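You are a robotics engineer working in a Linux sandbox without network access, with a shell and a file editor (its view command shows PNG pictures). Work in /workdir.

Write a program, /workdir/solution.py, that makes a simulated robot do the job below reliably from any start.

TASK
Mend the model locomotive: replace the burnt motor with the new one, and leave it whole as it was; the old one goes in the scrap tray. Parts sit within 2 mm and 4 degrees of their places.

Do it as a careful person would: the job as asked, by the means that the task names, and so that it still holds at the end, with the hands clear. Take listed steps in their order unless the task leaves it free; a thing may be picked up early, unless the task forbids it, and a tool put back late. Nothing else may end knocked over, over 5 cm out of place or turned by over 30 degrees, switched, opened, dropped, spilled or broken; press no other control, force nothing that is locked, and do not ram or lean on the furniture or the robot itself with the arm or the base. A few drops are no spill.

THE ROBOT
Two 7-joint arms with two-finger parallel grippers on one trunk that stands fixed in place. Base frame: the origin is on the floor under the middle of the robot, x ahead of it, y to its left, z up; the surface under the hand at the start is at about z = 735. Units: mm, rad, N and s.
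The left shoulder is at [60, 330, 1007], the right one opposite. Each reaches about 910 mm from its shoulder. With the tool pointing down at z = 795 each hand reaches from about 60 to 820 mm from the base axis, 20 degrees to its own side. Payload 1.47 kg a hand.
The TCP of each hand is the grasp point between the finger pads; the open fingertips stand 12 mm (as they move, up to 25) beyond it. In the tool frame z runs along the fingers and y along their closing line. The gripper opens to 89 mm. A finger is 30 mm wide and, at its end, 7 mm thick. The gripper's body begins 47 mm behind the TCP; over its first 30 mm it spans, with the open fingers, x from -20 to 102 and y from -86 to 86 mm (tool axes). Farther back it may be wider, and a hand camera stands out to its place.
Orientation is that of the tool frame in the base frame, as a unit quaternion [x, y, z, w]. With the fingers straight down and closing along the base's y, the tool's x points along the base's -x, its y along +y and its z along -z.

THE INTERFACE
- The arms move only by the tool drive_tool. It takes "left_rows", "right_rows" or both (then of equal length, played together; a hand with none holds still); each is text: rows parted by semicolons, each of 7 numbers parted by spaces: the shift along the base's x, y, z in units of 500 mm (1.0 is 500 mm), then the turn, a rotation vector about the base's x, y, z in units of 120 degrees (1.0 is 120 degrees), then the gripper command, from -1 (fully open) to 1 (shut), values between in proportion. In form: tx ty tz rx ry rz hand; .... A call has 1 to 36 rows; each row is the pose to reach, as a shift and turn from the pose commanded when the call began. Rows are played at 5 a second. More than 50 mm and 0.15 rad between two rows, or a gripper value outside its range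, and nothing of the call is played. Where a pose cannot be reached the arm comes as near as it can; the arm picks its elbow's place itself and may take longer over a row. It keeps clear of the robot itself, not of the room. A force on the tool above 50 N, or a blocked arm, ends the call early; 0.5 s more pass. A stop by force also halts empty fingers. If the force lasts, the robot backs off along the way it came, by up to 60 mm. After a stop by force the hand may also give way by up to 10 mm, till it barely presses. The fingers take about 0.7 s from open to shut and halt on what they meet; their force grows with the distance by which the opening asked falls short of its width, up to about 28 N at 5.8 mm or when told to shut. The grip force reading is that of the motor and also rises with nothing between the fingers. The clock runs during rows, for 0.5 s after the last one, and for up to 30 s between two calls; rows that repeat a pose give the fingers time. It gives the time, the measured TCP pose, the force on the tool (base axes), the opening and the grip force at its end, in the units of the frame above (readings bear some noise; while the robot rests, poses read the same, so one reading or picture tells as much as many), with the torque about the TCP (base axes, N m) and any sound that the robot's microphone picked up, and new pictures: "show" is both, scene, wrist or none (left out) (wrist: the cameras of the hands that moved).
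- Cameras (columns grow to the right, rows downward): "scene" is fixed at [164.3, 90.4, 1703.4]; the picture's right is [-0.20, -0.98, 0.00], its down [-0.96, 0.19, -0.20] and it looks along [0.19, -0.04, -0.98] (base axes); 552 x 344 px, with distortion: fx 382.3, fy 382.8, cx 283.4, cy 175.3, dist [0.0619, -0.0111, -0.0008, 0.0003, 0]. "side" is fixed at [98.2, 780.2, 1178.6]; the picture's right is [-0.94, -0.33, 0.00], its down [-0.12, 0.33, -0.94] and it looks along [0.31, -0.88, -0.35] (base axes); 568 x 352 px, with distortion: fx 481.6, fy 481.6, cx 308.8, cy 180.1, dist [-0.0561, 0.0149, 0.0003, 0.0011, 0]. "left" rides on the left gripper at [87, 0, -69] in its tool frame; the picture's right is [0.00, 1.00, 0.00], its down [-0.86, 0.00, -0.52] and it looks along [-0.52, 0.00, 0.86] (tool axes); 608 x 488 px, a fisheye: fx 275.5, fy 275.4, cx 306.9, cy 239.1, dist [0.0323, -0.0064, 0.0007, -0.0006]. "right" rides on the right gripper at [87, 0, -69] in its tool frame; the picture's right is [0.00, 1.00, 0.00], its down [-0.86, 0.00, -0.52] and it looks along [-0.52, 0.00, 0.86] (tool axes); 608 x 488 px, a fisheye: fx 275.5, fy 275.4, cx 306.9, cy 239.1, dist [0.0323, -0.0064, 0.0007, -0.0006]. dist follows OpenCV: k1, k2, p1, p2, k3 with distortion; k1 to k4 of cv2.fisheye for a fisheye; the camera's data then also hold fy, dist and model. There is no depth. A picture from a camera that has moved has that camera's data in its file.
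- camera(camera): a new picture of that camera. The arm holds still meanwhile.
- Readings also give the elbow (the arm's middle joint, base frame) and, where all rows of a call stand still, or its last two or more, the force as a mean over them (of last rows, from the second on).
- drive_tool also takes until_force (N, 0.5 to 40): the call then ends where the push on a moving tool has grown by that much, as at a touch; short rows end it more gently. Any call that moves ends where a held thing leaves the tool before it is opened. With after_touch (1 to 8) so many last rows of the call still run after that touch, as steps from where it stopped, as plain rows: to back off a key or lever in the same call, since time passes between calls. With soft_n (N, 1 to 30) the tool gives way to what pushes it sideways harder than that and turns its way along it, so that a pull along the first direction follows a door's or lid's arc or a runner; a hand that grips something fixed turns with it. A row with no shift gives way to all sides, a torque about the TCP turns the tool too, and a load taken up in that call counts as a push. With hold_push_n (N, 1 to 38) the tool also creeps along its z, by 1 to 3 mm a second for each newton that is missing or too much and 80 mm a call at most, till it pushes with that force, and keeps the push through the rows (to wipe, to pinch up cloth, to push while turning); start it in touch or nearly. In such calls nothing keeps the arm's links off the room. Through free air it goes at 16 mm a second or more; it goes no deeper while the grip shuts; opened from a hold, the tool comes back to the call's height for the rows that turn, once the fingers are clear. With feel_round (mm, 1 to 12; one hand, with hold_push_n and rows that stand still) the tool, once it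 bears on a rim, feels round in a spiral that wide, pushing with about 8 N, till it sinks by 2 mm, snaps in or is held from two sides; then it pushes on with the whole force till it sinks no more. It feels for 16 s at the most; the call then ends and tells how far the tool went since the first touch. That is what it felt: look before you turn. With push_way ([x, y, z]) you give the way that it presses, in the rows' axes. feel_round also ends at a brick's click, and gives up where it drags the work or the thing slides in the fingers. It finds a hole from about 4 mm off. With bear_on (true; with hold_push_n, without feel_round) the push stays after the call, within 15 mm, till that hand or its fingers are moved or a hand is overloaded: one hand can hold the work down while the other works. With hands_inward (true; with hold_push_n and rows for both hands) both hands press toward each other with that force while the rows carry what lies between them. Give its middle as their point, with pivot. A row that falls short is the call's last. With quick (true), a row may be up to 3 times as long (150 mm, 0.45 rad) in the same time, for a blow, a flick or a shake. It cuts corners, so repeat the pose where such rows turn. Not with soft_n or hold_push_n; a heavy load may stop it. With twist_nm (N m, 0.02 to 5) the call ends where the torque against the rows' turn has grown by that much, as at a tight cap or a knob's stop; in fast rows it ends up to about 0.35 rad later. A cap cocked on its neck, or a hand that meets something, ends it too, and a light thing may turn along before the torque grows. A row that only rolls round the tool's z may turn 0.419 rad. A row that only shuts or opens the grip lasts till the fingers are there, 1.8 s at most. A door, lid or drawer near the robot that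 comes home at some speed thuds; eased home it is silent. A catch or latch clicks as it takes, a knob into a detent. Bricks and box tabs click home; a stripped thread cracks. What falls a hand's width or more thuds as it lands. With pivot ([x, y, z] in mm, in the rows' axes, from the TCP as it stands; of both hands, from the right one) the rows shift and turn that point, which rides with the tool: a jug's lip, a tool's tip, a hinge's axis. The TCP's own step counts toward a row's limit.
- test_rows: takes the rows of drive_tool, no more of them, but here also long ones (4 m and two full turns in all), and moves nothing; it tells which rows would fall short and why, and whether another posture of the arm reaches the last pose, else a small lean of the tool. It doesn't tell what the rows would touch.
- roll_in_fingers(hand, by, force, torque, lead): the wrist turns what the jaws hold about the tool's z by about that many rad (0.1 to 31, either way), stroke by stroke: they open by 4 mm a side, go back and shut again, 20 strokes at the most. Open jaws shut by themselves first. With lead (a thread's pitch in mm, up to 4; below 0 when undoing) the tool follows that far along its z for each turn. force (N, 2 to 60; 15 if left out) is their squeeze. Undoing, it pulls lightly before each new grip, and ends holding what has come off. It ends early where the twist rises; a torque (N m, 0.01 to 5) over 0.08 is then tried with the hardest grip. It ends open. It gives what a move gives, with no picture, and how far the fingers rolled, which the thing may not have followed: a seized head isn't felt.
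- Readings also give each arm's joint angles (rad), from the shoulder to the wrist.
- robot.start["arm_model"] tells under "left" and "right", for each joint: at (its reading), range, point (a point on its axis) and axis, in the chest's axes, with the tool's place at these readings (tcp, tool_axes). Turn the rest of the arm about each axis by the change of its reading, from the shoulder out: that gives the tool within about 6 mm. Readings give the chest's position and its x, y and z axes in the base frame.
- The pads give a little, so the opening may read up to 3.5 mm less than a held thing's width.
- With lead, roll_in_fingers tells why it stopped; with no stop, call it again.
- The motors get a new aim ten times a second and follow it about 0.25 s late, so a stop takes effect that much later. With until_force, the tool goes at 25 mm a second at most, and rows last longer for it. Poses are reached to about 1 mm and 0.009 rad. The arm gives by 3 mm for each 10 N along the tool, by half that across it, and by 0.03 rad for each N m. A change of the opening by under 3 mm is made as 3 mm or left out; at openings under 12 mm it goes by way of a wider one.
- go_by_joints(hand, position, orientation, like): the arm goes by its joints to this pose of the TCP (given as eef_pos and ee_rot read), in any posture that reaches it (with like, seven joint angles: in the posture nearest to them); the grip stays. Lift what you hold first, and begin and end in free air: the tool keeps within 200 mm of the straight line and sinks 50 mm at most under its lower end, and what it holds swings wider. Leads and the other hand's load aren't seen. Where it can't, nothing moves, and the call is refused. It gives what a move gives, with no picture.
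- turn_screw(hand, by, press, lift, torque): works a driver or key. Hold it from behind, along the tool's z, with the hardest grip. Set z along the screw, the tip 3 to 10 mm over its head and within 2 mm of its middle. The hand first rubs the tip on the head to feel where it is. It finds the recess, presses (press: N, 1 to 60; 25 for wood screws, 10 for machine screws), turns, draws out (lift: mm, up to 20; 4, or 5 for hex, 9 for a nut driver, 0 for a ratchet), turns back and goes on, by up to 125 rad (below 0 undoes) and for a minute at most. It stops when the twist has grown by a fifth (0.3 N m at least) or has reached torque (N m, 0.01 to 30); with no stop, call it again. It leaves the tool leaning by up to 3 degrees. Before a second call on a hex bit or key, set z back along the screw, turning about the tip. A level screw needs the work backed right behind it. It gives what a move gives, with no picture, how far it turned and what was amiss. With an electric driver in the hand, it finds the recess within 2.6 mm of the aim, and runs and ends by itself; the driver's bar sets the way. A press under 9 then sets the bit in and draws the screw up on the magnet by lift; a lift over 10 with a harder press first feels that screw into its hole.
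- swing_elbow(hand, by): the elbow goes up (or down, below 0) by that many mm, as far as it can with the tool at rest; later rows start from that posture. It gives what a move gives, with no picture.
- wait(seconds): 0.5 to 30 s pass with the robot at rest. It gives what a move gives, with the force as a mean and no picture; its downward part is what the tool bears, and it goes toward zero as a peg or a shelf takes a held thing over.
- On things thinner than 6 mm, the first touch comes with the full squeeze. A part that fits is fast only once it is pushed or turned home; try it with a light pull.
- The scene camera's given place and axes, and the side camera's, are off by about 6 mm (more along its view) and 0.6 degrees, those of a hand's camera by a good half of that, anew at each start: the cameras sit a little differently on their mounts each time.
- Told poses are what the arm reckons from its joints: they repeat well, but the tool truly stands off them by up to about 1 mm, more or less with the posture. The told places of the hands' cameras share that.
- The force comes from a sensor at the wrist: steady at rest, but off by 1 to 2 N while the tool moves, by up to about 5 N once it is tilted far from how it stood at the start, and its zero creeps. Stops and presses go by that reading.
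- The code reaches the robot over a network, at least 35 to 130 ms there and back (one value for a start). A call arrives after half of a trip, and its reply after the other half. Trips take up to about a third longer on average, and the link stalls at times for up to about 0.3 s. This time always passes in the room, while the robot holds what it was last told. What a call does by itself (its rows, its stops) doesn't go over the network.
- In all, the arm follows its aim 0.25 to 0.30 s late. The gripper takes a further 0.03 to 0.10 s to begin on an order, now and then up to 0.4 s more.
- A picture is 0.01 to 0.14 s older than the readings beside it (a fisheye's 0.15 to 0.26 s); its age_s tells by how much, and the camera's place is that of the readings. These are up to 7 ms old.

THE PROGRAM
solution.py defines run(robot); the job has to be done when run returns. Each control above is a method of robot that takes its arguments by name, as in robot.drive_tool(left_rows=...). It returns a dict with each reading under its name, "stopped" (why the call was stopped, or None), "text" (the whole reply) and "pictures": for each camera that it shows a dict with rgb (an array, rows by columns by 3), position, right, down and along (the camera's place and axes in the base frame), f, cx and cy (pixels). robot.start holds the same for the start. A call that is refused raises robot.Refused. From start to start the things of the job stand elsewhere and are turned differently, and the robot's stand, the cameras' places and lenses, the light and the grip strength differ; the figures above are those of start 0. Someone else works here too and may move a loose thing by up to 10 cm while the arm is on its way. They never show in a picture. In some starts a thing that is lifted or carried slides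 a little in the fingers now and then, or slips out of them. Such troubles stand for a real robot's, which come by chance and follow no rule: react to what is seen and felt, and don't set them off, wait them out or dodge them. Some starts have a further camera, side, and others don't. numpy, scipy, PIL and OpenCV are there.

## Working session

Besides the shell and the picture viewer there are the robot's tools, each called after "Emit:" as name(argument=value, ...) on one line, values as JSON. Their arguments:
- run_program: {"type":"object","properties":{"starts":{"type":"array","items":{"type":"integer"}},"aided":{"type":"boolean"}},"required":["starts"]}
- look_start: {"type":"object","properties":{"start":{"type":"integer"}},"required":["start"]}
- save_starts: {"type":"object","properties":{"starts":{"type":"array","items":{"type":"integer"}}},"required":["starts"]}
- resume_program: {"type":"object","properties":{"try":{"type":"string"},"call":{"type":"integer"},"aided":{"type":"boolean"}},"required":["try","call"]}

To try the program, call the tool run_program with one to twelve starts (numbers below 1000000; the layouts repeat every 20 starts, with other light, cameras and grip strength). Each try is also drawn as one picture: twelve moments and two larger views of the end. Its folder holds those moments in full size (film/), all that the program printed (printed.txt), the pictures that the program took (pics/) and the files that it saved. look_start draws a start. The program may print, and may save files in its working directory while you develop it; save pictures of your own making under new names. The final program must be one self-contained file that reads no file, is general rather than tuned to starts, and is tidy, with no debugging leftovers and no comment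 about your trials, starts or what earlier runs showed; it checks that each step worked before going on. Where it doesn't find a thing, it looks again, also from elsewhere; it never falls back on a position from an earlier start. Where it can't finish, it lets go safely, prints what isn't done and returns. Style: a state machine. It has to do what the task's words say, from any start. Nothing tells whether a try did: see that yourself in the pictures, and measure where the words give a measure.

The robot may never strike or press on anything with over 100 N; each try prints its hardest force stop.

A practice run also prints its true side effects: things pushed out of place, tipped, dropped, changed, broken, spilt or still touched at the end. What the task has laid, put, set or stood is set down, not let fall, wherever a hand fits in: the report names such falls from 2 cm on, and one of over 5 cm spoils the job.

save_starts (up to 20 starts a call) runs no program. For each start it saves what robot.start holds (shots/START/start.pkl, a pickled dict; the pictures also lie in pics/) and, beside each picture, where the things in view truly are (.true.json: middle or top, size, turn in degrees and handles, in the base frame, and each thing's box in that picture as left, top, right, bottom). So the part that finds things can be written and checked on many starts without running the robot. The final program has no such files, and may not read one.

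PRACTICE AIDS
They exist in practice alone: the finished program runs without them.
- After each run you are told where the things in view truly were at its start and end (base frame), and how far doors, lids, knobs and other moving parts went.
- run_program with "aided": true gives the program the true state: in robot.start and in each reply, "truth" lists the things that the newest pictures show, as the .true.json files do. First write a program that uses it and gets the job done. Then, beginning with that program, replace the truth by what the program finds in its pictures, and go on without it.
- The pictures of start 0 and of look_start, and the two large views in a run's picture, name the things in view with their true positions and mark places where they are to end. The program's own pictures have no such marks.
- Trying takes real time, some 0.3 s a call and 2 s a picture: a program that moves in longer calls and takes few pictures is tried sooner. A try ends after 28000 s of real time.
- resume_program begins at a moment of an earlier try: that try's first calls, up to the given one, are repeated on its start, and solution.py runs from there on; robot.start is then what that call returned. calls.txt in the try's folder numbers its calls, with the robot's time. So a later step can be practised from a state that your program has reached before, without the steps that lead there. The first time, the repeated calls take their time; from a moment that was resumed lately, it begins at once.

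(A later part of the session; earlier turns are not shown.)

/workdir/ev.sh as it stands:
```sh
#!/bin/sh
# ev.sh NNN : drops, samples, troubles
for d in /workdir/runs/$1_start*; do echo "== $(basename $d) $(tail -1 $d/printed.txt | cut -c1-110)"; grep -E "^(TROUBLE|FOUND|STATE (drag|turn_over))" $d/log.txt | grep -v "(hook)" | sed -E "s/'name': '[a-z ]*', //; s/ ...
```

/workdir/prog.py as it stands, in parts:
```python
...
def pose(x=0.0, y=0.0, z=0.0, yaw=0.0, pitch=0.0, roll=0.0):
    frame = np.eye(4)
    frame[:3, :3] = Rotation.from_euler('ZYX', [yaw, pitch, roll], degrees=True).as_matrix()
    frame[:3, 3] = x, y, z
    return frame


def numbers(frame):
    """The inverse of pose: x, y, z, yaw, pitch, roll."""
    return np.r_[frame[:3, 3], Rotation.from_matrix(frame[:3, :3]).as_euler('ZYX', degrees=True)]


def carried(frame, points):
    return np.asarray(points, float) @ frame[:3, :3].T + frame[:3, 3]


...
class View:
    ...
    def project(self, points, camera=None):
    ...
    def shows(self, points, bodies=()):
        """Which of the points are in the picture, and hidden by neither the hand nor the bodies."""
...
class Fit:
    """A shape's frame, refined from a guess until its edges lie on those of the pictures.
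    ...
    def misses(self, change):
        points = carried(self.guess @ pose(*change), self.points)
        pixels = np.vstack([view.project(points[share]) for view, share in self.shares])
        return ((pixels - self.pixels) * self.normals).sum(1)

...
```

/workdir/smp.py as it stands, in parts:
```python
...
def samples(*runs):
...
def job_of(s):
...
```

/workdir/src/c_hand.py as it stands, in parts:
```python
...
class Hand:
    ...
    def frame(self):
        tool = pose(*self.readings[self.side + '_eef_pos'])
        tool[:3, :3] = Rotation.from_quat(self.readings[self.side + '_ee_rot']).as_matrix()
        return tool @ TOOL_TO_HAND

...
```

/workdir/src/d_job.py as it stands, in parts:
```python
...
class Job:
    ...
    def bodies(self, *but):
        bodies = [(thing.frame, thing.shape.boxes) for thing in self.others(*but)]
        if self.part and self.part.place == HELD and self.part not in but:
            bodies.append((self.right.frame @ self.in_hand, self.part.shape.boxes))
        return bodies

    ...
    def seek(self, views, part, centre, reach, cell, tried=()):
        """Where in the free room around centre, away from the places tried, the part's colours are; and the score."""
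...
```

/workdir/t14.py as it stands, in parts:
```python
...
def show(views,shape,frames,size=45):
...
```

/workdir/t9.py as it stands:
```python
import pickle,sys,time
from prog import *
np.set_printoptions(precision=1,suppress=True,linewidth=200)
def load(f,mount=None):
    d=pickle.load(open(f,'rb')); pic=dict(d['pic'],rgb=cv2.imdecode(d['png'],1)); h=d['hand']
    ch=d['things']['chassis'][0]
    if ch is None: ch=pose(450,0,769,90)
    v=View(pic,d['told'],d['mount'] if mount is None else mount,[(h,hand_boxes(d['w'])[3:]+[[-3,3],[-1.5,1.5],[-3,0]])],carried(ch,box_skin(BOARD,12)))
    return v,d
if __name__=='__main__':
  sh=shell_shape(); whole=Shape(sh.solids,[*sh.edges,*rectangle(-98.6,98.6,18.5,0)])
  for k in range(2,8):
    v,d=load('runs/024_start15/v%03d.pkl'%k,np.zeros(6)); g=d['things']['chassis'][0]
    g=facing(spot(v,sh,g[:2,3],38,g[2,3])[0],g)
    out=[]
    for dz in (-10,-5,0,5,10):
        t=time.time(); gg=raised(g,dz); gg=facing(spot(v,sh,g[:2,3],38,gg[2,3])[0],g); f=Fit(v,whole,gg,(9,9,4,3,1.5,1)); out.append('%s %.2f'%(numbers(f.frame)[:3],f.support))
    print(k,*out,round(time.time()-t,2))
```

Emit:
run_program(starts=[72,73,74,75], aided=true)

```text
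start 72: the program ran to its end; ended at 3352 s after 1633 calls; force stops 0; side effects: none; picture: runs/038_start72/film.png
truly, at the start (base frame, mm): new motor middle [490.0, -204.0, 754.0], turned 179.0 degrees; locomotive shell middle [500.0, -35.0, 790.0], turned -90.0 degrees; scrap tray top [385.0, 130.0, 748.0], turned -90.0 degrees; scrap tray middle [385.0, 130.0, 756.0], turned -90.0 degrees; locomotive chassis middle [500.0, -35.0, 770.0], turned -90.0 degrees; cream project board middle [560.0, -35.0, 749.0], turned -90.0 degrees; locomotive leaflet middle [717.0, -35.0, 877.0], turned -90.0 degrees; blue lead middle [590.0, 371.0, 737.0]; yellow lead middle [675.0, 371.0, 737.0]
truly, at the end (base frame, mm): new motor middle [500.0, -36.0, 775.0], turned 90.0 degrees; locomotive shell middle [499.0, -36.0, 790.0], turned -90.0 degrees; burnt motor middle [386.0, 130.0, 758.0], turned -90.0 degrees; scrap tray top [385.0, 130.0, 748.0], turned -90.0 degrees; scrap tray middle [385.0, 130.0, 756.0], turned -90.0 degrees; blue lead middle [590.0, 371.0, 737.0]; locomotive chassis middle [499.0, -36.0, 770.0], turned -90.0 degrees; yellow lead middle [675.0, 371.0, 737.0]; cream project board middle [560.0, -35.0, 749.0], turned -90.0 degrees; blue plug middle [570.0, 525.0, 741.0], turned -180.0 degrees; blue plug middle [610.0, 525.0, 741.0], turned -180.0 degrees; yellow plug middle [655.0, 525.0, 741.0], turned -180.0 degrees; yellow plug middle [695.0, 525.0, 741.0], turned -180.0 degrees; locomotive leaflet middle [725.0, -39.0, 877.0], turned -90.0 degrees
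carry: the right hand was stopped: the held thing left the tool (hook)
carry: the right hand was stopped: the held thing left the tool (hook)
grip: the fingers met something beside the decoder
carry: the right hand was stopped: the held thing left the tool (hook)
carry: the right hand was stopped: the held thing left the tool (hook)
carry: the right hand was stopped: the held thing left the tool (hook)
search: the decoder is not to be found
turn_over: the right hand did not get the decoder back
search: the decoder is not to be found
search: the decoder is not to be found
search: the decoder is not to be found
search: the decoder is not to be found
carry: the right hand was stopped: the held thing left the tool (hook)
carry: the right hand was stopped: the held thing left the tool (hook)
carry: the right hand was stopped: the held thing left the tool (hook)
The locomotive is mended.

start 73: the program ran to its end; ended at 1459 s after 793 calls; force stops 0; side effects: none; picture: runs/038_start73/film.png
truly, at the start (base frame, mm): new motor middle [297.0, -74.0, 754.0], turned -34.0 degrees; locomotive shell middle [450.0, 65.0, 790.0], turned -90.0 degrees; scrap tray top [335.0, 230.0, 748.0], turned -90.0 degrees; locomotive chassis middle [450.0, 65.0, 770.0], turned -90.0 degrees; locomotive leaflet middle [667.0, 65.0, 877.0], turned -90.0 degrees; cream project board middle [510.0, 65.0, 749.0], turned -90.0 degrees; scrap tray middle [335.0, 230.0, 756.0], turned -90.0 degrees
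truly, at the end (base frame, mm): new motor middle [449.0, 64.0, 775.0], turned -90.0 degrees; bridge weight middle [449.0, 64.0, 780.0], turned -90.0 degrees; decoder board middle [449.0, 64.0, 792.0], turned -90.0 degrees; locomotive shell middle [548.0, 9.0, 765.0], turned -89.0 degrees; burnt motor middle [335.0, 229.0, 758.0], turned -90.0 degrees; scrap tray top [335.0, 230.0, 748.0], turned -90.0 degrees; blue lead middle [540.0, 471.0, 737.0]; scrap tray middle [335.0, 230.0, 756.0], turned -90.0 degrees; yellow lead middle [625.0, 471.0, 737.0]; blue plug middle [520.0, 625.0, 741.0], turned -180.0 degrees; locomotive chassis middle [449.0, 64.0, 770.0], turned -90.0 degrees; blue plug middle [560.0, 625.0, 741.0], turned -180.0 degrees; yellow plug middle [605.0, 625.0, 741.0], turned -180.0 degrees; cream project board middle [510.0, 65.0, 749.0], turned -90.0 degrees; locomotive leaflet middle [680.0, 62.0, 877.0], turned -89.0 degrees; yellow plug middle [645.0, 625.0, 741.0], turned -180.0 degrees
carry: the right hand was stopped: the held thing left the tool (hook)
carry: the right hand was stopped: the held thing left the tool (hook)
carry: the right hand was stopped: the held thing left the tool (hook)
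carry: the right hand was stopped: the held thing left the tool (hook)
carry: the right hand was stopped: the held thing left the tool (hook)
carry: the right hand was stopped: the held thing left the tool (hook)
drag: the top of the shell is not felt
drag: the top of the shell is not felt
drag: the top of the shell is not felt
drag: the top of the shell is not felt
drag: the top of the shell is not felt
drag: the top of the shell is not felt
drag: the top of the shell is not felt
drag: the top of the shell is not felt
Not done: the shell is not in place

start 74: the program ran to its end; ended at 1488 s after 820 calls; force stops 0; side effects: none; picture: runs/038_start74/film.png
truly, at the start (base frame, mm): new motor middle [361.0, -114.0, 754.0], turned -156.0 degrees; locomotive shell middle [400.0, 65.0, 790.0], turned -90.0 degrees; scrap tray top [283.0, 77.0, 748.0], turned -97.0 degrees; locomotive chassis middle [400.0, 65.0, 770.0], turned -90.0 degrees; locomotive leaflet middle [617.0, 65.0, 877.0], turned -90.0 degrees; cream project board middle [460.0, 65.0, 749.0], turned -90.0 degrees; scrap tray middle [283.0, 77.0, 756.0], turned -97.0 degrees; blue lead middle [490.0, 471.0, 737.0]; yellow lead middle [575.0, 471.0, 737.0]
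truly, at the end (base frame, mm): new motor middle [399.0, 66.0, 775.0], turned 90.0 degrees; locomotive shell middle [399.0, 66.0, 790.0], turned -90.0 degrees; burnt motor middle [282.0, 72.0, 758.0], turned -99.0 degrees; scrap tray top [282.0, 73.0, 748.0], turned -98.0 degrees; scrap tray middle [282.0, 73.0, 756.0], turned -98.0 degrees; locomotive chassis middle [399.0, 66.0, 770.0], turned -90.0 degrees; blue lead middle [490.0, 471.0, 737.0]; cream project board middle [460.0, 65.0, 749.0], turned -90.0 degrees; yellow lead middle [575.0, 471.0, 737.0]; blue plug middle [470.0, 624.0, 741.0], turned 180.0 degrees; blue plug middle [510.0, 624.0, 741.0], turned -180.0 degrees; yellow plug middle [555.0, 624.0, 741.0], turned -180.0 degrees; locomotive leaflet middle [630.0, 71.0, 877.0], turned -90.0 degrees; yellow plug middle [595.0, 624.0, 741.0], turned 180.0 degrees
carry: the right hand was stopped: the held thing left the tool (hook)
carry: the right hand was stopped: the held thing left the tool (hook)
carry: the right hand was stopped: the held thing left the tool (hook)
search: the weight is not to be found
carry: the right hand was stopped: the held thing left the tool (hook)
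carry: the right hand was stopped: the held thing left the tool (hook)
carry: the right hand was stopped: the held thing left the tool (hook)
carry: the right hand was stopped: the held thing left the tool (hook)
carry: the right hand was stopped: the held thing left the tool (hook)
The locomotive is mended.

start 75: the program ran to its end; ended at 1868 s after 968 calls; force stops 0; side effects: none; picture: runs/038_start75/film.png
truly, at the start (base frame, mm): new motor middle [440.0, -199.0, 754.0], turned 141.0 degrees; locomotive shell middle [500.0, -35.0, 790.0], turned -90.0 degrees; scrap tray top [385.0, 130.0, 748.0], turned -90.0 degrees; locomotive chassis middle [500.0, -35.0, 770.0], turned -90.0 degrees; scrap tray middle [385.0, 130.0, 756.0], turned -90.0 degrees; cream project board middle [560.0, -35.0, 749.0], turned -90.0 degrees; locomotive leaflet middle [717.0, -35.0, 877.0], turned -90.0 degrees; blue lead middle [590.0, 371.0, 737.0]
truly, at the end (base frame, mm): new motor middle [500.0, -36.0, 775.0], turned 90.0 degrees; locomotive shell middle [500.0, -36.0, 790.0], turned -90.0 degrees; burnt motor middle [385.0, 131.0, 758.0], turned -90.0 degrees; scrap tray top [385.0, 130.0, 748.0], turned -90.0 degrees; scrap tray middle [385.0, 130.0, 756.0], turned -90.0 degrees; blue lead middle [590.0, 371.0, 737.0]; locomotive chassis middle [500.0, -36.0, 770.0], turned -90.0 degrees; yellow lead middle [675.0, 371.0, 737.0]; cream project board middle [560.0, -35.0, 749.0], turned -90.0 degrees; blue plug middle [570.0, 525.0, 741.0], turned -180.0 degrees; blue plug middle [610.0, 525.0, 741.0], turned -180.0 degrees; yellow plug middle [655.0, 525.0, 741.0], turned -180.0 degrees; yellow plug middle [695.0, 525.0,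 741.0], turned -180.0 degrees; locomotive leaflet middle [726.0, -31.0, 877.0], turned -88.0 degrees
carry: the right hand was stopped: the held thing left the tool (hook)
carry: the right hand was stopped: the held thing left the tool (hook)
carry: the right hand was stopped: the held thing left the tool (hook)
carry: the right hand was stopped: the held thing left the tool (hook)
carry: the right hand was stopped: the held thing left the tool (hook)
carry: the right hand was stopped: the held thing left the tool (hook)
carry: the right hand was stopped: the held thing left the tool (hook)
carry: the right hand was stopped: the held thing left the tool (hook)
The locomotive is mended.
```

```bash
cd /workdir; ./ev.sh 038 150 | sed 's/pitch/p/; s/scores/s/; s/ call / c/' | grep -vE "tilt [01]/0 s 1.[3-9][0-9] v"; grep -E "^DROP" runs/038_start*/log.txt | cut -c15-200 | sed -E "s/array//; s/log.txt:DROP//; s/[(),']//g; s/ +/ /g; s/\.[0-9]?//g" | tr '\n' ';'
```

```text
== 038_start72 The locomotive is mended.
FOUND shell at [-28.  42.  -2.] err [-1.  1. -1.] yaw+0 p-0 roll-0 tilt 0/0 s 1.26 v 11 c85
STATE drag shell
FOUND shell at [-10.  58.  -2.] err [-1.  1. -1.] yaw+0 p+0 roll-0 tilt 0/0 s 1.28 v 18 c104
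STATE drag shell
FOUND decoder at [-11.  28. -13.] err [2. 1. 1.] yaw+0 p+1 roll-112 tilt 112/94 s 10 v 34 c171
STATE drag decoder
FOUND decoder at [ -8.  33. -13.] err [-1.  1. -0.] yaw-1 p-2 roll-90 tilt 90/94 s 0.98 v 41 c192
STATE drag decoder
FOUND decoder at [ -5.  34. -13.] err [-2.  1. -1.] yaw+0 p+1 roll-90 tilt 90/94 s 16 v 48 c213
STATE drag decoder
FOUND decoder at [ -3.  35. -13.] err [ 2.  0. -1.] yaw-1 p-4 roll-113 tilt 113/94 s 17 v 55 c234
STATE drag decoder
FOUND decoder at [  0.  36. -13.] err [-2.  0. -1.] yaw-0 p+1 roll-91 tilt 91/94 s 1.12 v 62 c255
STATE drag decoder
FOUND decoder at [  8.  37. -13.] err [-2.  0. -2.] yaw+0 p+2 roll-91 tilt 91/94 s 1.17 v 69 c276
STATE drag decoder
FOUND decoder at [ 68.  37. -13.] err [-2. -0. -1.] yaw+0 p+1 roll-91 tilt 91/94 s 1.13 v 76 c297
TROUBLE grip the fingers met something beside the decoder
FOUND decoder at [ 68.  37. -13.] err [-2. -0. -1.] yaw+0 p+1 roll-90 tilt 90/94 s 1.13 v 84 c323
STATE turn_over decoder
FOUND weight at [  2. -49. -13.] err [-1.  1. -1.] yaw+0 p-0 roll+89 tilt 89/90 s 1.33 v 100 c407
STATE turn_over weight
FOUND weight at [ -3. -47. -13.] err [-1.  1. -1.] yaw+0 p-0 roll+90 tilt 90/90 s 1.33 v 125 c639
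STATE turn_over weight
FOUND decoder at [-17.  34. -14.] err [-1.  2. -2.] yaw-0 p+1 roll-179 tilt 179/180 s 0.78 0.90 0.95 0.72 v 146 c784
STATE drag decoder
FOUND decoder at [-40.  33. -14.] err [-2.  0. -2.] yaw-0 p+0 roll-179 tilt 179/180 s 0.82 0.87 0.80 0.87 v 165 c830
TROUBLE search the decoder is not to be found
FOUND decoder at [-40.  33. -14.] err [-2.  1. -2.] yaw+1 p+2 roll+179 tilt 178/180 s 0.86 0.89 0.90 0.83 v 185 c875
STATE drag decoder
FOUND decoder at [-97.  34. -14.] err [-1.  1. -1.] yaw+0 p+2 roll+179 tilt 178/180 s 0.93 0.88 13 v 204 c914
STATE drag decoder
FOUND decoder at [-154.   35.  -14.] err [-0.  1. -0.] yaw+0 p+0 roll+180 tilt 180/180 s 0.87 0.90 16 v 219 c952
STATE turn_over decoder
TROUBLE turn_over the right hand did not get the decoder back
FOUND decoder at [-14.  37. -14.] err [-11.  -7.  89.] yaw+7 p-28 roll+0 tilt 28/180 s 0.75 0.76 0.87 0.70 v 235 c1022
TROUBLE search the decoder is not to be found
FOUND decoder at [-14.  37. -14.] err [-11.  -7.  89.] yaw+7 p-28 roll+0 tilt 28/180 s 0.72 0.82 0.82 0.74 v 255 c1066
TROUBLE search the decoder is not to be found
FOUND decoder at [-14.  37. -14.] err [-11.  -7.  89.] yaw+7 p-28 roll+0 tilt 28/180 s 0.84 0.81 0.74 0.78 v 275 c1110
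TROUBLE search the decoder is not to be found
FOUND decoder at [-14.  37. -14.] err [-2.  1. -2.] yaw+0 p+1 roll+180 tilt 179/180 s 0.69 0.75 0.98 0.79 v 295 c1158
STATE drag decoder
FOUND decoder at [-38.  37. -14.] err [-2.  0. -2.] yaw+0 p+0 roll+180 tilt 180/180 s 0.76 0.76 0.68 0.82 v 314 c1203
TROUBLE search the decoder is not to be found
FOUND decoder at [-38.  37. -14.] err [-2.  1. -2.] yaw+0 p+2 roll-180 tilt 178/180 s 0.88 0.86 0.81 0.93 v 334 c1247
STATE drag decoder
FOUND decoder at [-97.  39. -14.] err [-1.  1. -1.] yaw+0 p+1 roll+180 tilt 179/180 s 0.98 13 v 353 c1277
STATE drag decoder
FOUND decoder at [-155.   39.  -14.] err [-1.  1. -2.] yaw-0 p+0 roll+162 tilt 162/180 s 0.94 0.93 0.90 0.96 v 364 c1323
STATE turn_over decoder
FOUND shell at [-28.  64.  -2.] err [-0.  0. -1.] yaw+0 p+0 roll-0 tilt 0/0 s 0.84 1.26 v 397 c1460
FOUND shell at [-17.  37.  -0.] err [-1.  1. -0.] yaw+1 p+0 roll-7 tilt 7/8 s 1.32 v 412 c1494
STATE drag shell
FOUND shell at [-14.  49.  -2.] err [-1.  1. -0.] yaw+0 p+0 roll+0 tilt 0/0 s 1.26 v 419 c1513
STATE drag shell
FOUND shell at [-34.  61.  -2.] err [-1.  0. -1.] yaw+1 p+0 roll+0 tilt 0/0 s 1.29 v 435 c1562
== 038_start73 Not done: the shell is not in place
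FOUND shell at [-89. -81.  -7.] err [1. 0. 1.] yaw+0 p-0 roll+88 tilt 88/89 s 1.48 v 11 c83
STATE turn_over shell
FOUND decoder at [  3. -52. -17.] err [ 0.  0. -0.] yaw+1 p-1 roll-64 tilt 64/61 s 1.37 v 27 c182
STATE turn_over decoder
FOUND weight at [-123.    1.    0.] err [ 1. -0.  0.] yaw-0 p-20 roll-0 tilt 20/20 s 1.44 v 43 c261
FOUND shell at [ -56. -100.   -4.] err [-0. -0.  1.] yaw-0 p-0 roll+180 tilt 180/180 s 1.29 v 92 c562
STATE drag shell
TROUBLE drag the top of the shell is not felt
FOUND shell at [ -56. -100.   -4.] err [ 0. -0.  1.] yaw-0 p-0 roll+180 tilt 180/180 s 0.86 0.98 1.30 v 100 c605
STATE drag shell
TROUBLE drag the top of the shell is not felt
FOUND shell at [ -56. -100.   -4.] err [-0. -0.  1.] yaw-0 p-0 roll+180 tilt 180/180 s 1.24 v 116 c629
STATE drag shell
TROUBLE drag the top of the shell is not felt
FOUND shell at [ -56. -100.   -4.] err [-0. -0.  1.] yaw-0 p-0 roll+180 tilt 180/180 s 0.64 1.27 v 124 c664
STATE drag shell
TROUBLE drag the top of the shell is not felt
FOUND shell at [-57. -99.  -4.] err [ 1. -0.  1.] yaw-0 p-0 roll+180 tilt 180/180 s 1.23 v 136 c688
STATE drag shell
TROUBLE drag the top of the shell is not felt
FOUND shell at [-57. -99.  -4.] err [1. 0. 1.] yaw-0 p-0 roll+180 tilt 180/180 s 1.25 v 144 c712
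STATE drag shell
TROUBLE drag the top of the shell is not felt
FOUND shell at [-57. -99.  -4.] err [1. 0. 1.] yaw-0 p-0 roll+180 tilt 180/180 s 1.19 v 152 c736
STATE drag shell
TROUBLE drag the top of the shell is not felt
FOUND shell at [-57. -99.  -4.] err [1. 0. 1.] yaw-0 p-0 roll+180 tilt 180/180 s 0.68 0.98 1.22 v 160 c784
STATE drag shell
TROUBLE drag the top of the shell is not felt
== 038_start74 The locomotive is mended.
STATE drag shell
FOUND weight at [106.  67.  -1.] err [-35.  49. -13.] yaw+1 p+0 roll+0 tilt 0/19 s 0.86 0.59 0.61 0.44 v 36 c204
TROUBLE search the weight is not to be found
FOUND weight at [106.  67.  -1.] err [ 1. -1.  1.] yaw-0 p+19 roll+0 tilt 19/19 s 0.75 0.87 0.91 1.46 v 55 c248
FOUND weight at [150.  89. -14.] err [-1.  1. -1.] yaw-1 p-1 roll+3 tilt 3/0 s 1.37 v 74 c275
FOUND weight at [137. 124. -15.] err [-0.  1.  0.] yaw+0 p-0 roll-89 tilt 89/90 s 1.51 v 88 c398
STATE turn_over weight
FOUND decoder at [-80.  76. -17.] err [0. 0. 1.] yaw-0 p-1 roll+64 tilt 64/61 s 1.46 v 105 c517
STATE turn_over decoder
FOUND shell at [-30.  -1.  33.] err [-0.  0.  1.] yaw-0 p-10 roll-0 tilt 10/10 s 1.37 v 145 c710
== 038_start75 The locomotive is mended.
FOUND decoder at [-151.  -53.  -17.] err [1. 0. 1.] yaw-0 p+0 roll-62 tilt 62/61 s 1.44 v 20 c140
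STATE turn_over decoder
FOUND weight at [-13. 109. -15.] err [ 0. -0.  1.] yaw+0 p+0 roll-89 tilt 89/90 s 1.38 v 36 c219
FOUND weight at [-13. 149. -15.] err [ 0. -0.  1.] yaw-0 p+0 roll-89 tilt 89/90 s 1.45 v 43 c254
STATE turn_over weight
FOUND weight at [ -7.  44. -14.] err [ 0. -2.  1.] yaw+0 p+1 roll-178 tilt 178/180 s 1.14 v 68 c433
STATE drag weight
FOUND weight at [-47.  43. -14.] err [-0.  0.  1.] yaw+0 p+1 roll+179 tilt 179/180 s 1.36 v 75 c452
STATE drag weight
FOUND weight at [-106.   44.  -14.] err [ 0. -1.  1.] yaw-0 p+1 roll+180 tilt 179/180 s 1.45 v 82 c473
FOUND weight at [ -7. 156. -14.] err [ 0. -1.  0.] yaw-0 p+1 roll-179 tilt 179/180 s 1.50 v 89 c509
STATE turn_over weight
FOUND decoder at [-135.  -41.  -17.] err [ 0. -0.  1.] yaw+0 p-0 roll-62 tilt 62/61 s 1.43 v 108 c622
STATE turn_over decoder
FOUND shell at [-14.  81.  -7.] err [ 2. -0.  3.] yaw+3 p+4 roll-89 tilt 89/89 s 1.14 v 129 c793
STATE turn_over shell
72/ shell loose at [-27 41 -2] yaw -90 tilt 0 call 66;72/ decoder loose at [-10 27 -13] yaw -93 tilt 94 call 152;72/ weight loose at [ 1 -49 -13] yaw -74 tilt 90 call 385;72/ weight home at [ -3 -47 -13] yaw -78 tilt 90 call 611;72/ decoder home at [-17 33 -14] yaw -95 tilt 180 call 733;72/ shell home at [-28 64 -2] yaw -89 tilt 0 call 1427;72/ shell home at [-16 37 -0] yaw -90 tilt 8 call 1470;72/ shell home at [-34 61 -2] yaw -90 tilt 0 call 1543;73/ shell loose at [-88 -80 -6] yaw -93 tilt 89 call 64;73/ decoder loose at [ 3 -51 -16] yaw -90 tilt 61 call 163;73/ weight loose at [-123 1 0] yaw -99 tilt 20 call 242;73/ weight home at [-186 -0 -13] yaw -89 tilt 0 call 397;73/ decoder home at [ 5 -73 -15] yaw -88 tilt 0 call 459;73/ shell home at [ -55 -100 -3] yaw -89 tilt 180 call 537;74/ shell loose at [-58 -48 -3] yaw -91 tilt 0 call 67;74/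 decoder loose at [-141 140 -15] yaw -92 tilt 0 call 133;74/ weight loose at [105 67 -0] yaw -91 tilt 19 call 162;74/ weight home at [137 123 -14] yaw -92 tilt 90 call 383;74/ decoder home at [-80 75 -16] yaw -107 tilt 61 call 500;74/ shell home at [-51 -76 -3] yaw -91 tilt 0 call 620;74/ shell home at [-122 -61 -3] yaw -93 tilt 0 call 655;74/ shell home at [-29 -1 33] yaw -91 tilt 10 call 686;75/ shell loose at [-15 71 -3] yaw -92 tilt 0 call 70;75/ decoder loose at [-151 -53 -16] yaw -89 tilt 61 call 118;75/ weight loose at [-13 108 -14] yaw -89 tilt 90 call 200;75/ weight home at [ -6 43 -13] yaw -96 tilt 180 call 408;75/ decoder home at [-134 -40 -16] yaw -90 tilt 61 call 599;75/ shell home at [-13 81 -6] yaw -93 tilt 89 call 769;75/ shell home at [-89 153 -3] yaw -90 tilt 0 call 848;75/ shell home at [-56 101 -3] yaw -89 tilt 0 call 876;
```

```bash
cd /workdir && n=$(grep -n "did not get the decoder back" runs/038_start72/log.txt | cut -d: -f1); sed -n "$((n-19)),$((n+6))p" runs/038_start72/log.txt | sed -E 's/ e \[[^]]*\]//; s/ T \[[^]]*\]//; s/ +/ /g' | cut -c1-120; cat > t21.py <<'E'
from smp import *
from t14 import show
for s in samples('038'):
    if '72' in s['dir'] and s['first'] in (146,204,219,235):
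        job,views=job_of(s); part=job.part; sh=part.shape; V=views[3:7]; B=job.bodies(part); t=s['truth']
        f=Fit(V,sh,pose(*np.add(t['centre'],(-1.5,1,-1)),t['yaw'],0,180)@pose(*-sh.middle),(4,4,4,7,7,8),B)
        ok=(f.weights>0.2)&(abs(f.misses(f.change))<1); L=abs(f.tangents[:,0])>0.7
        print(numbers(f.frame).round(1),round(f.support,2),ok[L].mean().round(2),ok[~L].mean().round(2),L.sum(),(~L).sum(), 'plug',ok[f.points[:,2]==0].mean().round(2),(f.points[:,2]==0).sum(), 'cloud',round(job.seek(V,part,np.array(t['centre']),100,1.5)[1],2))
        if s['first']==146: cv2.imwrite('m.png',cv2.resize(show(V,sh,[f.frame.copy(),f.frame],size=150),None,fx=0.33,fy=0.33,interpolation=cv2.INTER_AREA))
E
python3 t21.py
```

```text
 956 r n2 [ 464.3 -192.2 789.6 -273.9 -0.2 0. ] F [0.5 1.4 0.8] w 40.0 L0.9 
 957 r n6 [ 464.1 -192.7 770.3 -273.9 -0.2 0. ] F [-0.1 1.2 0.8] w 40.0 L0.9 until_force
 958 r n3 [ 464.2 -192.7 770.5 -273.9 0.1 -0.1] F [0.1 1.2 0.7] w 20.0 L0.9 
 959 r n3 [ 464.4 -192.7 772. -273.9 0.1 -0.1] F [0.1 1.2 0.6] w 20.0 L1.0 
 960 r n3 [ 464.4 -192.8 773.9 -273.9 0.1 -0.1] F [0.2 1. 0.4] w 20.0 L0.9 
 961 r n3 [ 464.3 -192.5 775. -273.9 0.1 -0.1] F [0.3 1.3 0.7] w 20.0 L0.7 
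STATE carry decoder t=1925.2 J 1.1 0.3 -0.8 2.4 0.4 0.6 1.7 | -0.3 0.2 -0.1 2.1 1.0 1.5 -2.4 mount 
STATE turn_over decoder t=1925.2 J 1.1 0.3 -0.8 2.4 0.4 0.6 1.7 | -0.3 0.2 -0.1 2.1 1.0 1.5 -2.4 mount 
 962 r n6 [ 464.1 -193.1 855.6 -273.9 0.1 -0.1] F [0.3 1. 0.5] w 20.0 L0.9 
 963 r n9 [ 448.4 -67.9 856.7 -269. -27.9 -0.2] F [0.5 0.9 0.8] w 20.0 L0.7 
 964 l n8 [446.3 60.3 903.3 91. 61.9 -0.1] F [0.3 1.3 0.3] w 34.4 L0.3 
 965 l n26 [447.1 61.1 903.2 270.3 -61.6 0.6] F [0.2 1.1 0.9] w 34.4 L0.9 
 966 l n14 [446.4 7.3 875.6 270.9 -62.2 -0.1] F [0.6 1.5 0.9] w 34.4 L0.9 until_force
 967 l n3 [447.5 7.9 875.4 271. -62.2 0.3] F [3. 0.9 0.8] w 20.0 L0.8 
 968 r n3 [ 447.8 -68.2 856. -269.1 -27.9 -0.1] F [0.9 1.1 1.3] w 33.6 L0.6 
 969 r n5 [ 448.4 -92. 899.4 -269.1 -27.9 -0.1] F [1.3 1.1 1. ] w 37.6 L0.8 
 970 l n26 [446.9 7.4 874.9 91.3 62.1 0.3] F [0.2 1.1 0.6] w 20.0 L0.6 
 971 r n11 [ 450.3 -72.9 865.5 -268.8 -27.8 0.4] F [0.7 1.1 1.1] w 37.6 L0.6 until_force
 972 r n3 [ 450.2 -72.9 865.5 -268.8 -27.8 0.4] F [0.6 1. 1.1] w 0.0 L1.0 
TROUBLE turn_over the right hand did not get the decoder back
STATE recover decoder t=1955.7 J 1.2 0.1 -0.7 2.4 0.8 0.7 1.3 | 0.1 0.2 0.2 2.4 1.6 0.9 -2.5 mount 
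 973 l n2 [446.6 7.4 875. 90.5 61.9 -0.5] F [0.3 0.9 0.7] w 20.0 L0.7 
 974 l n35 [446.5 8.3 829.8 90.8 62.3 -0.3] F [0.3 1.1 0.8] w 20.0 L0.8 stopped in row 13 (left hand): the force on the 
 975 l n3 [446.4 8. 831. 90.6 62.3 -0.4] F [0.4 1.1 0.9] w 34.0 L0.9 
 976 l n5 [445.8 60.6 858.6 90.5 62.2 -0.5] F [0.6 0.9 0.7] w 34.0 L0.7 
 977 l n2 [445.4 60.6 858.2 90.6 62.3 -0.4] F [0.4 0.6 0.8] w 34.0 L0.8 
[462.8 -50.5 761.4 -95.1  -1.1 179.1] 0.42 0.68 0.42 242 85 plug 0.36 132 cloud 0.36
[ 463.1 -130.6  761.2  -94.2   -0.5 -178.5] 0.54 0.54 0.62 289 95 plug 0.42 140 cloud 0.38
[ 464.2 -188.9  762.3  -93.9   -0.4 -178.6] 0.38 0.8 0.38 402 84 plug 0.31 140 cloud 0.39
[459.6 -48.3 760.8 -95.7  -1.9 179.2] 0.39 0.57 0.39 308 82 plug 0.36 137 cloud 0.34
```

View /workdir/m.png

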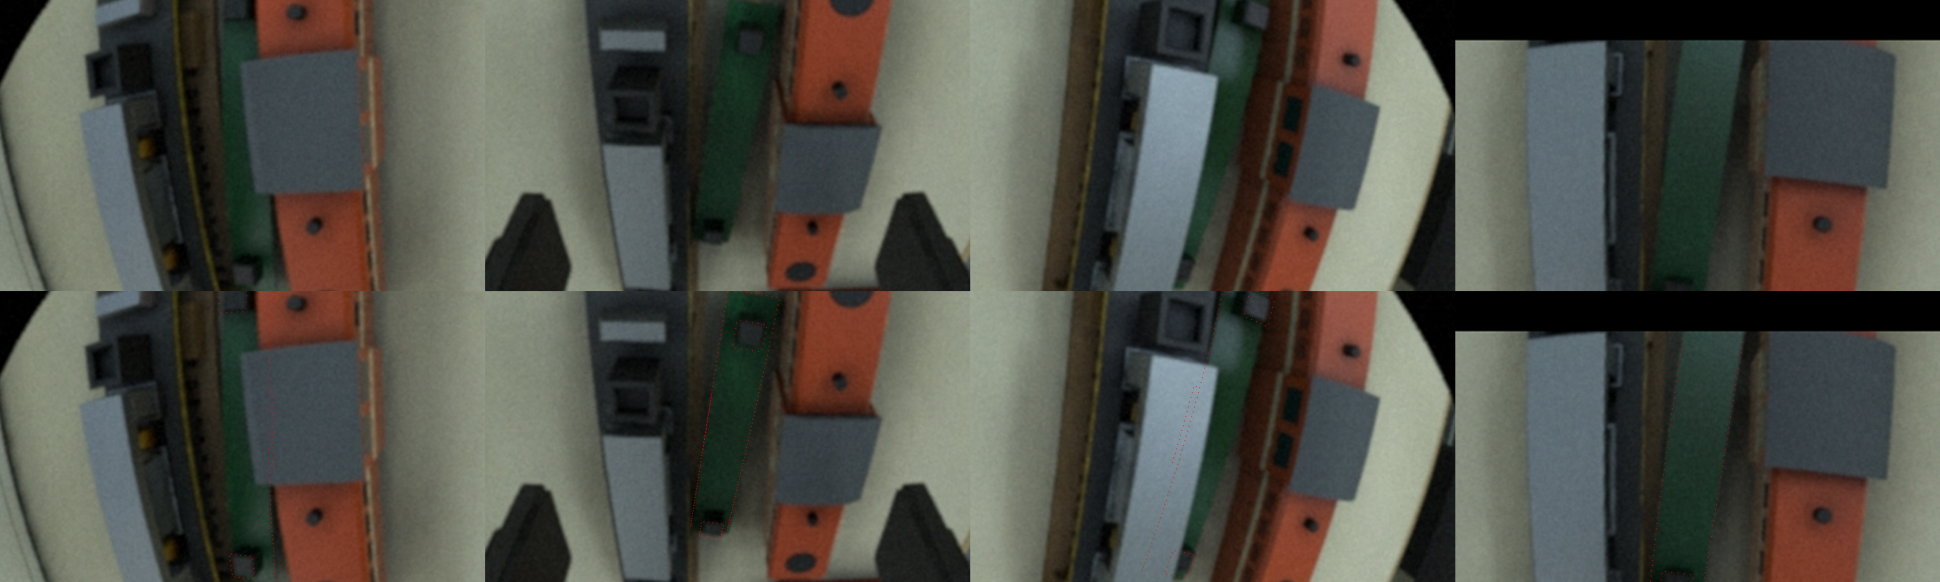

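```bash
cd /workdir && cat > t21.py <<'E'
from smp import *
from t14 import show
import itertools
D=[]
for s in samples('036','038'):
    if s['name']=='decoder' and s['truth']['tilt']==180 and s['first'] in (86,93,219,364):
        job,views=job_of(s); part=job.part; sh=part.shape; V=views[3:7]; B=job.bodies(part); t=s['truth']
        f=Fit(V,sh,pose(*np.add(t['centre'],(0,0,0)),t['yaw'],0,180)@pose(*-sh.middle),(4,4,4,3,1,1),B); D.append((V,f.frame,B)); print(numbers(f.frame).round(1),f.support)
V,F,B=D[1]; rows=[]
for e in (53.3,-53.3):
    ims=[]
    for v in V:
        c=v.project(carried(F,(e,0,3))[None])[0]; S=8; size=26
        M=np.array([[S,0,-(c[0]-size)*S],[0,S,-(c[1]-size*0.7)*S]])
        im=cv2.warpAffine(np.ascontiguousarray(v.lens['rgb'][...,::-1]),M,(2*size*S,int(1.4*size*S)),flags=cv2.INTER_CUBIC); im=(255*(im/255.)**0.6).astype(np.uint8)
        pts=carried(F,sh.points); ok=v.shows(pts,[(F,sh.boxes)])
        for p in v.project(pts[ok]): cv2.circle(im,tuple((M@[*p,1]).astype(int).tolist()),2,(0,0,255),-1)
        ims.append(im)
    rows.append(np.hstack(ims))
cv2.imwrite('m.png',np.vstack(rows))
E
python3 t21.py
```

```text
[ 489.7   89.7  762.9  -94.5    0.  -179.9] 0.5263157894736842
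[ 513.7   96.   763.1  -94.4   -0.1 -179.9] 0.6134453781512605
[ 464.5 -189.   762.6  -93.9   -0.  -180. ] 0.38095238095238093
[ 460.  -189.1  762.5  -96.2    0.  -180. ] 0.4523809523809524
```

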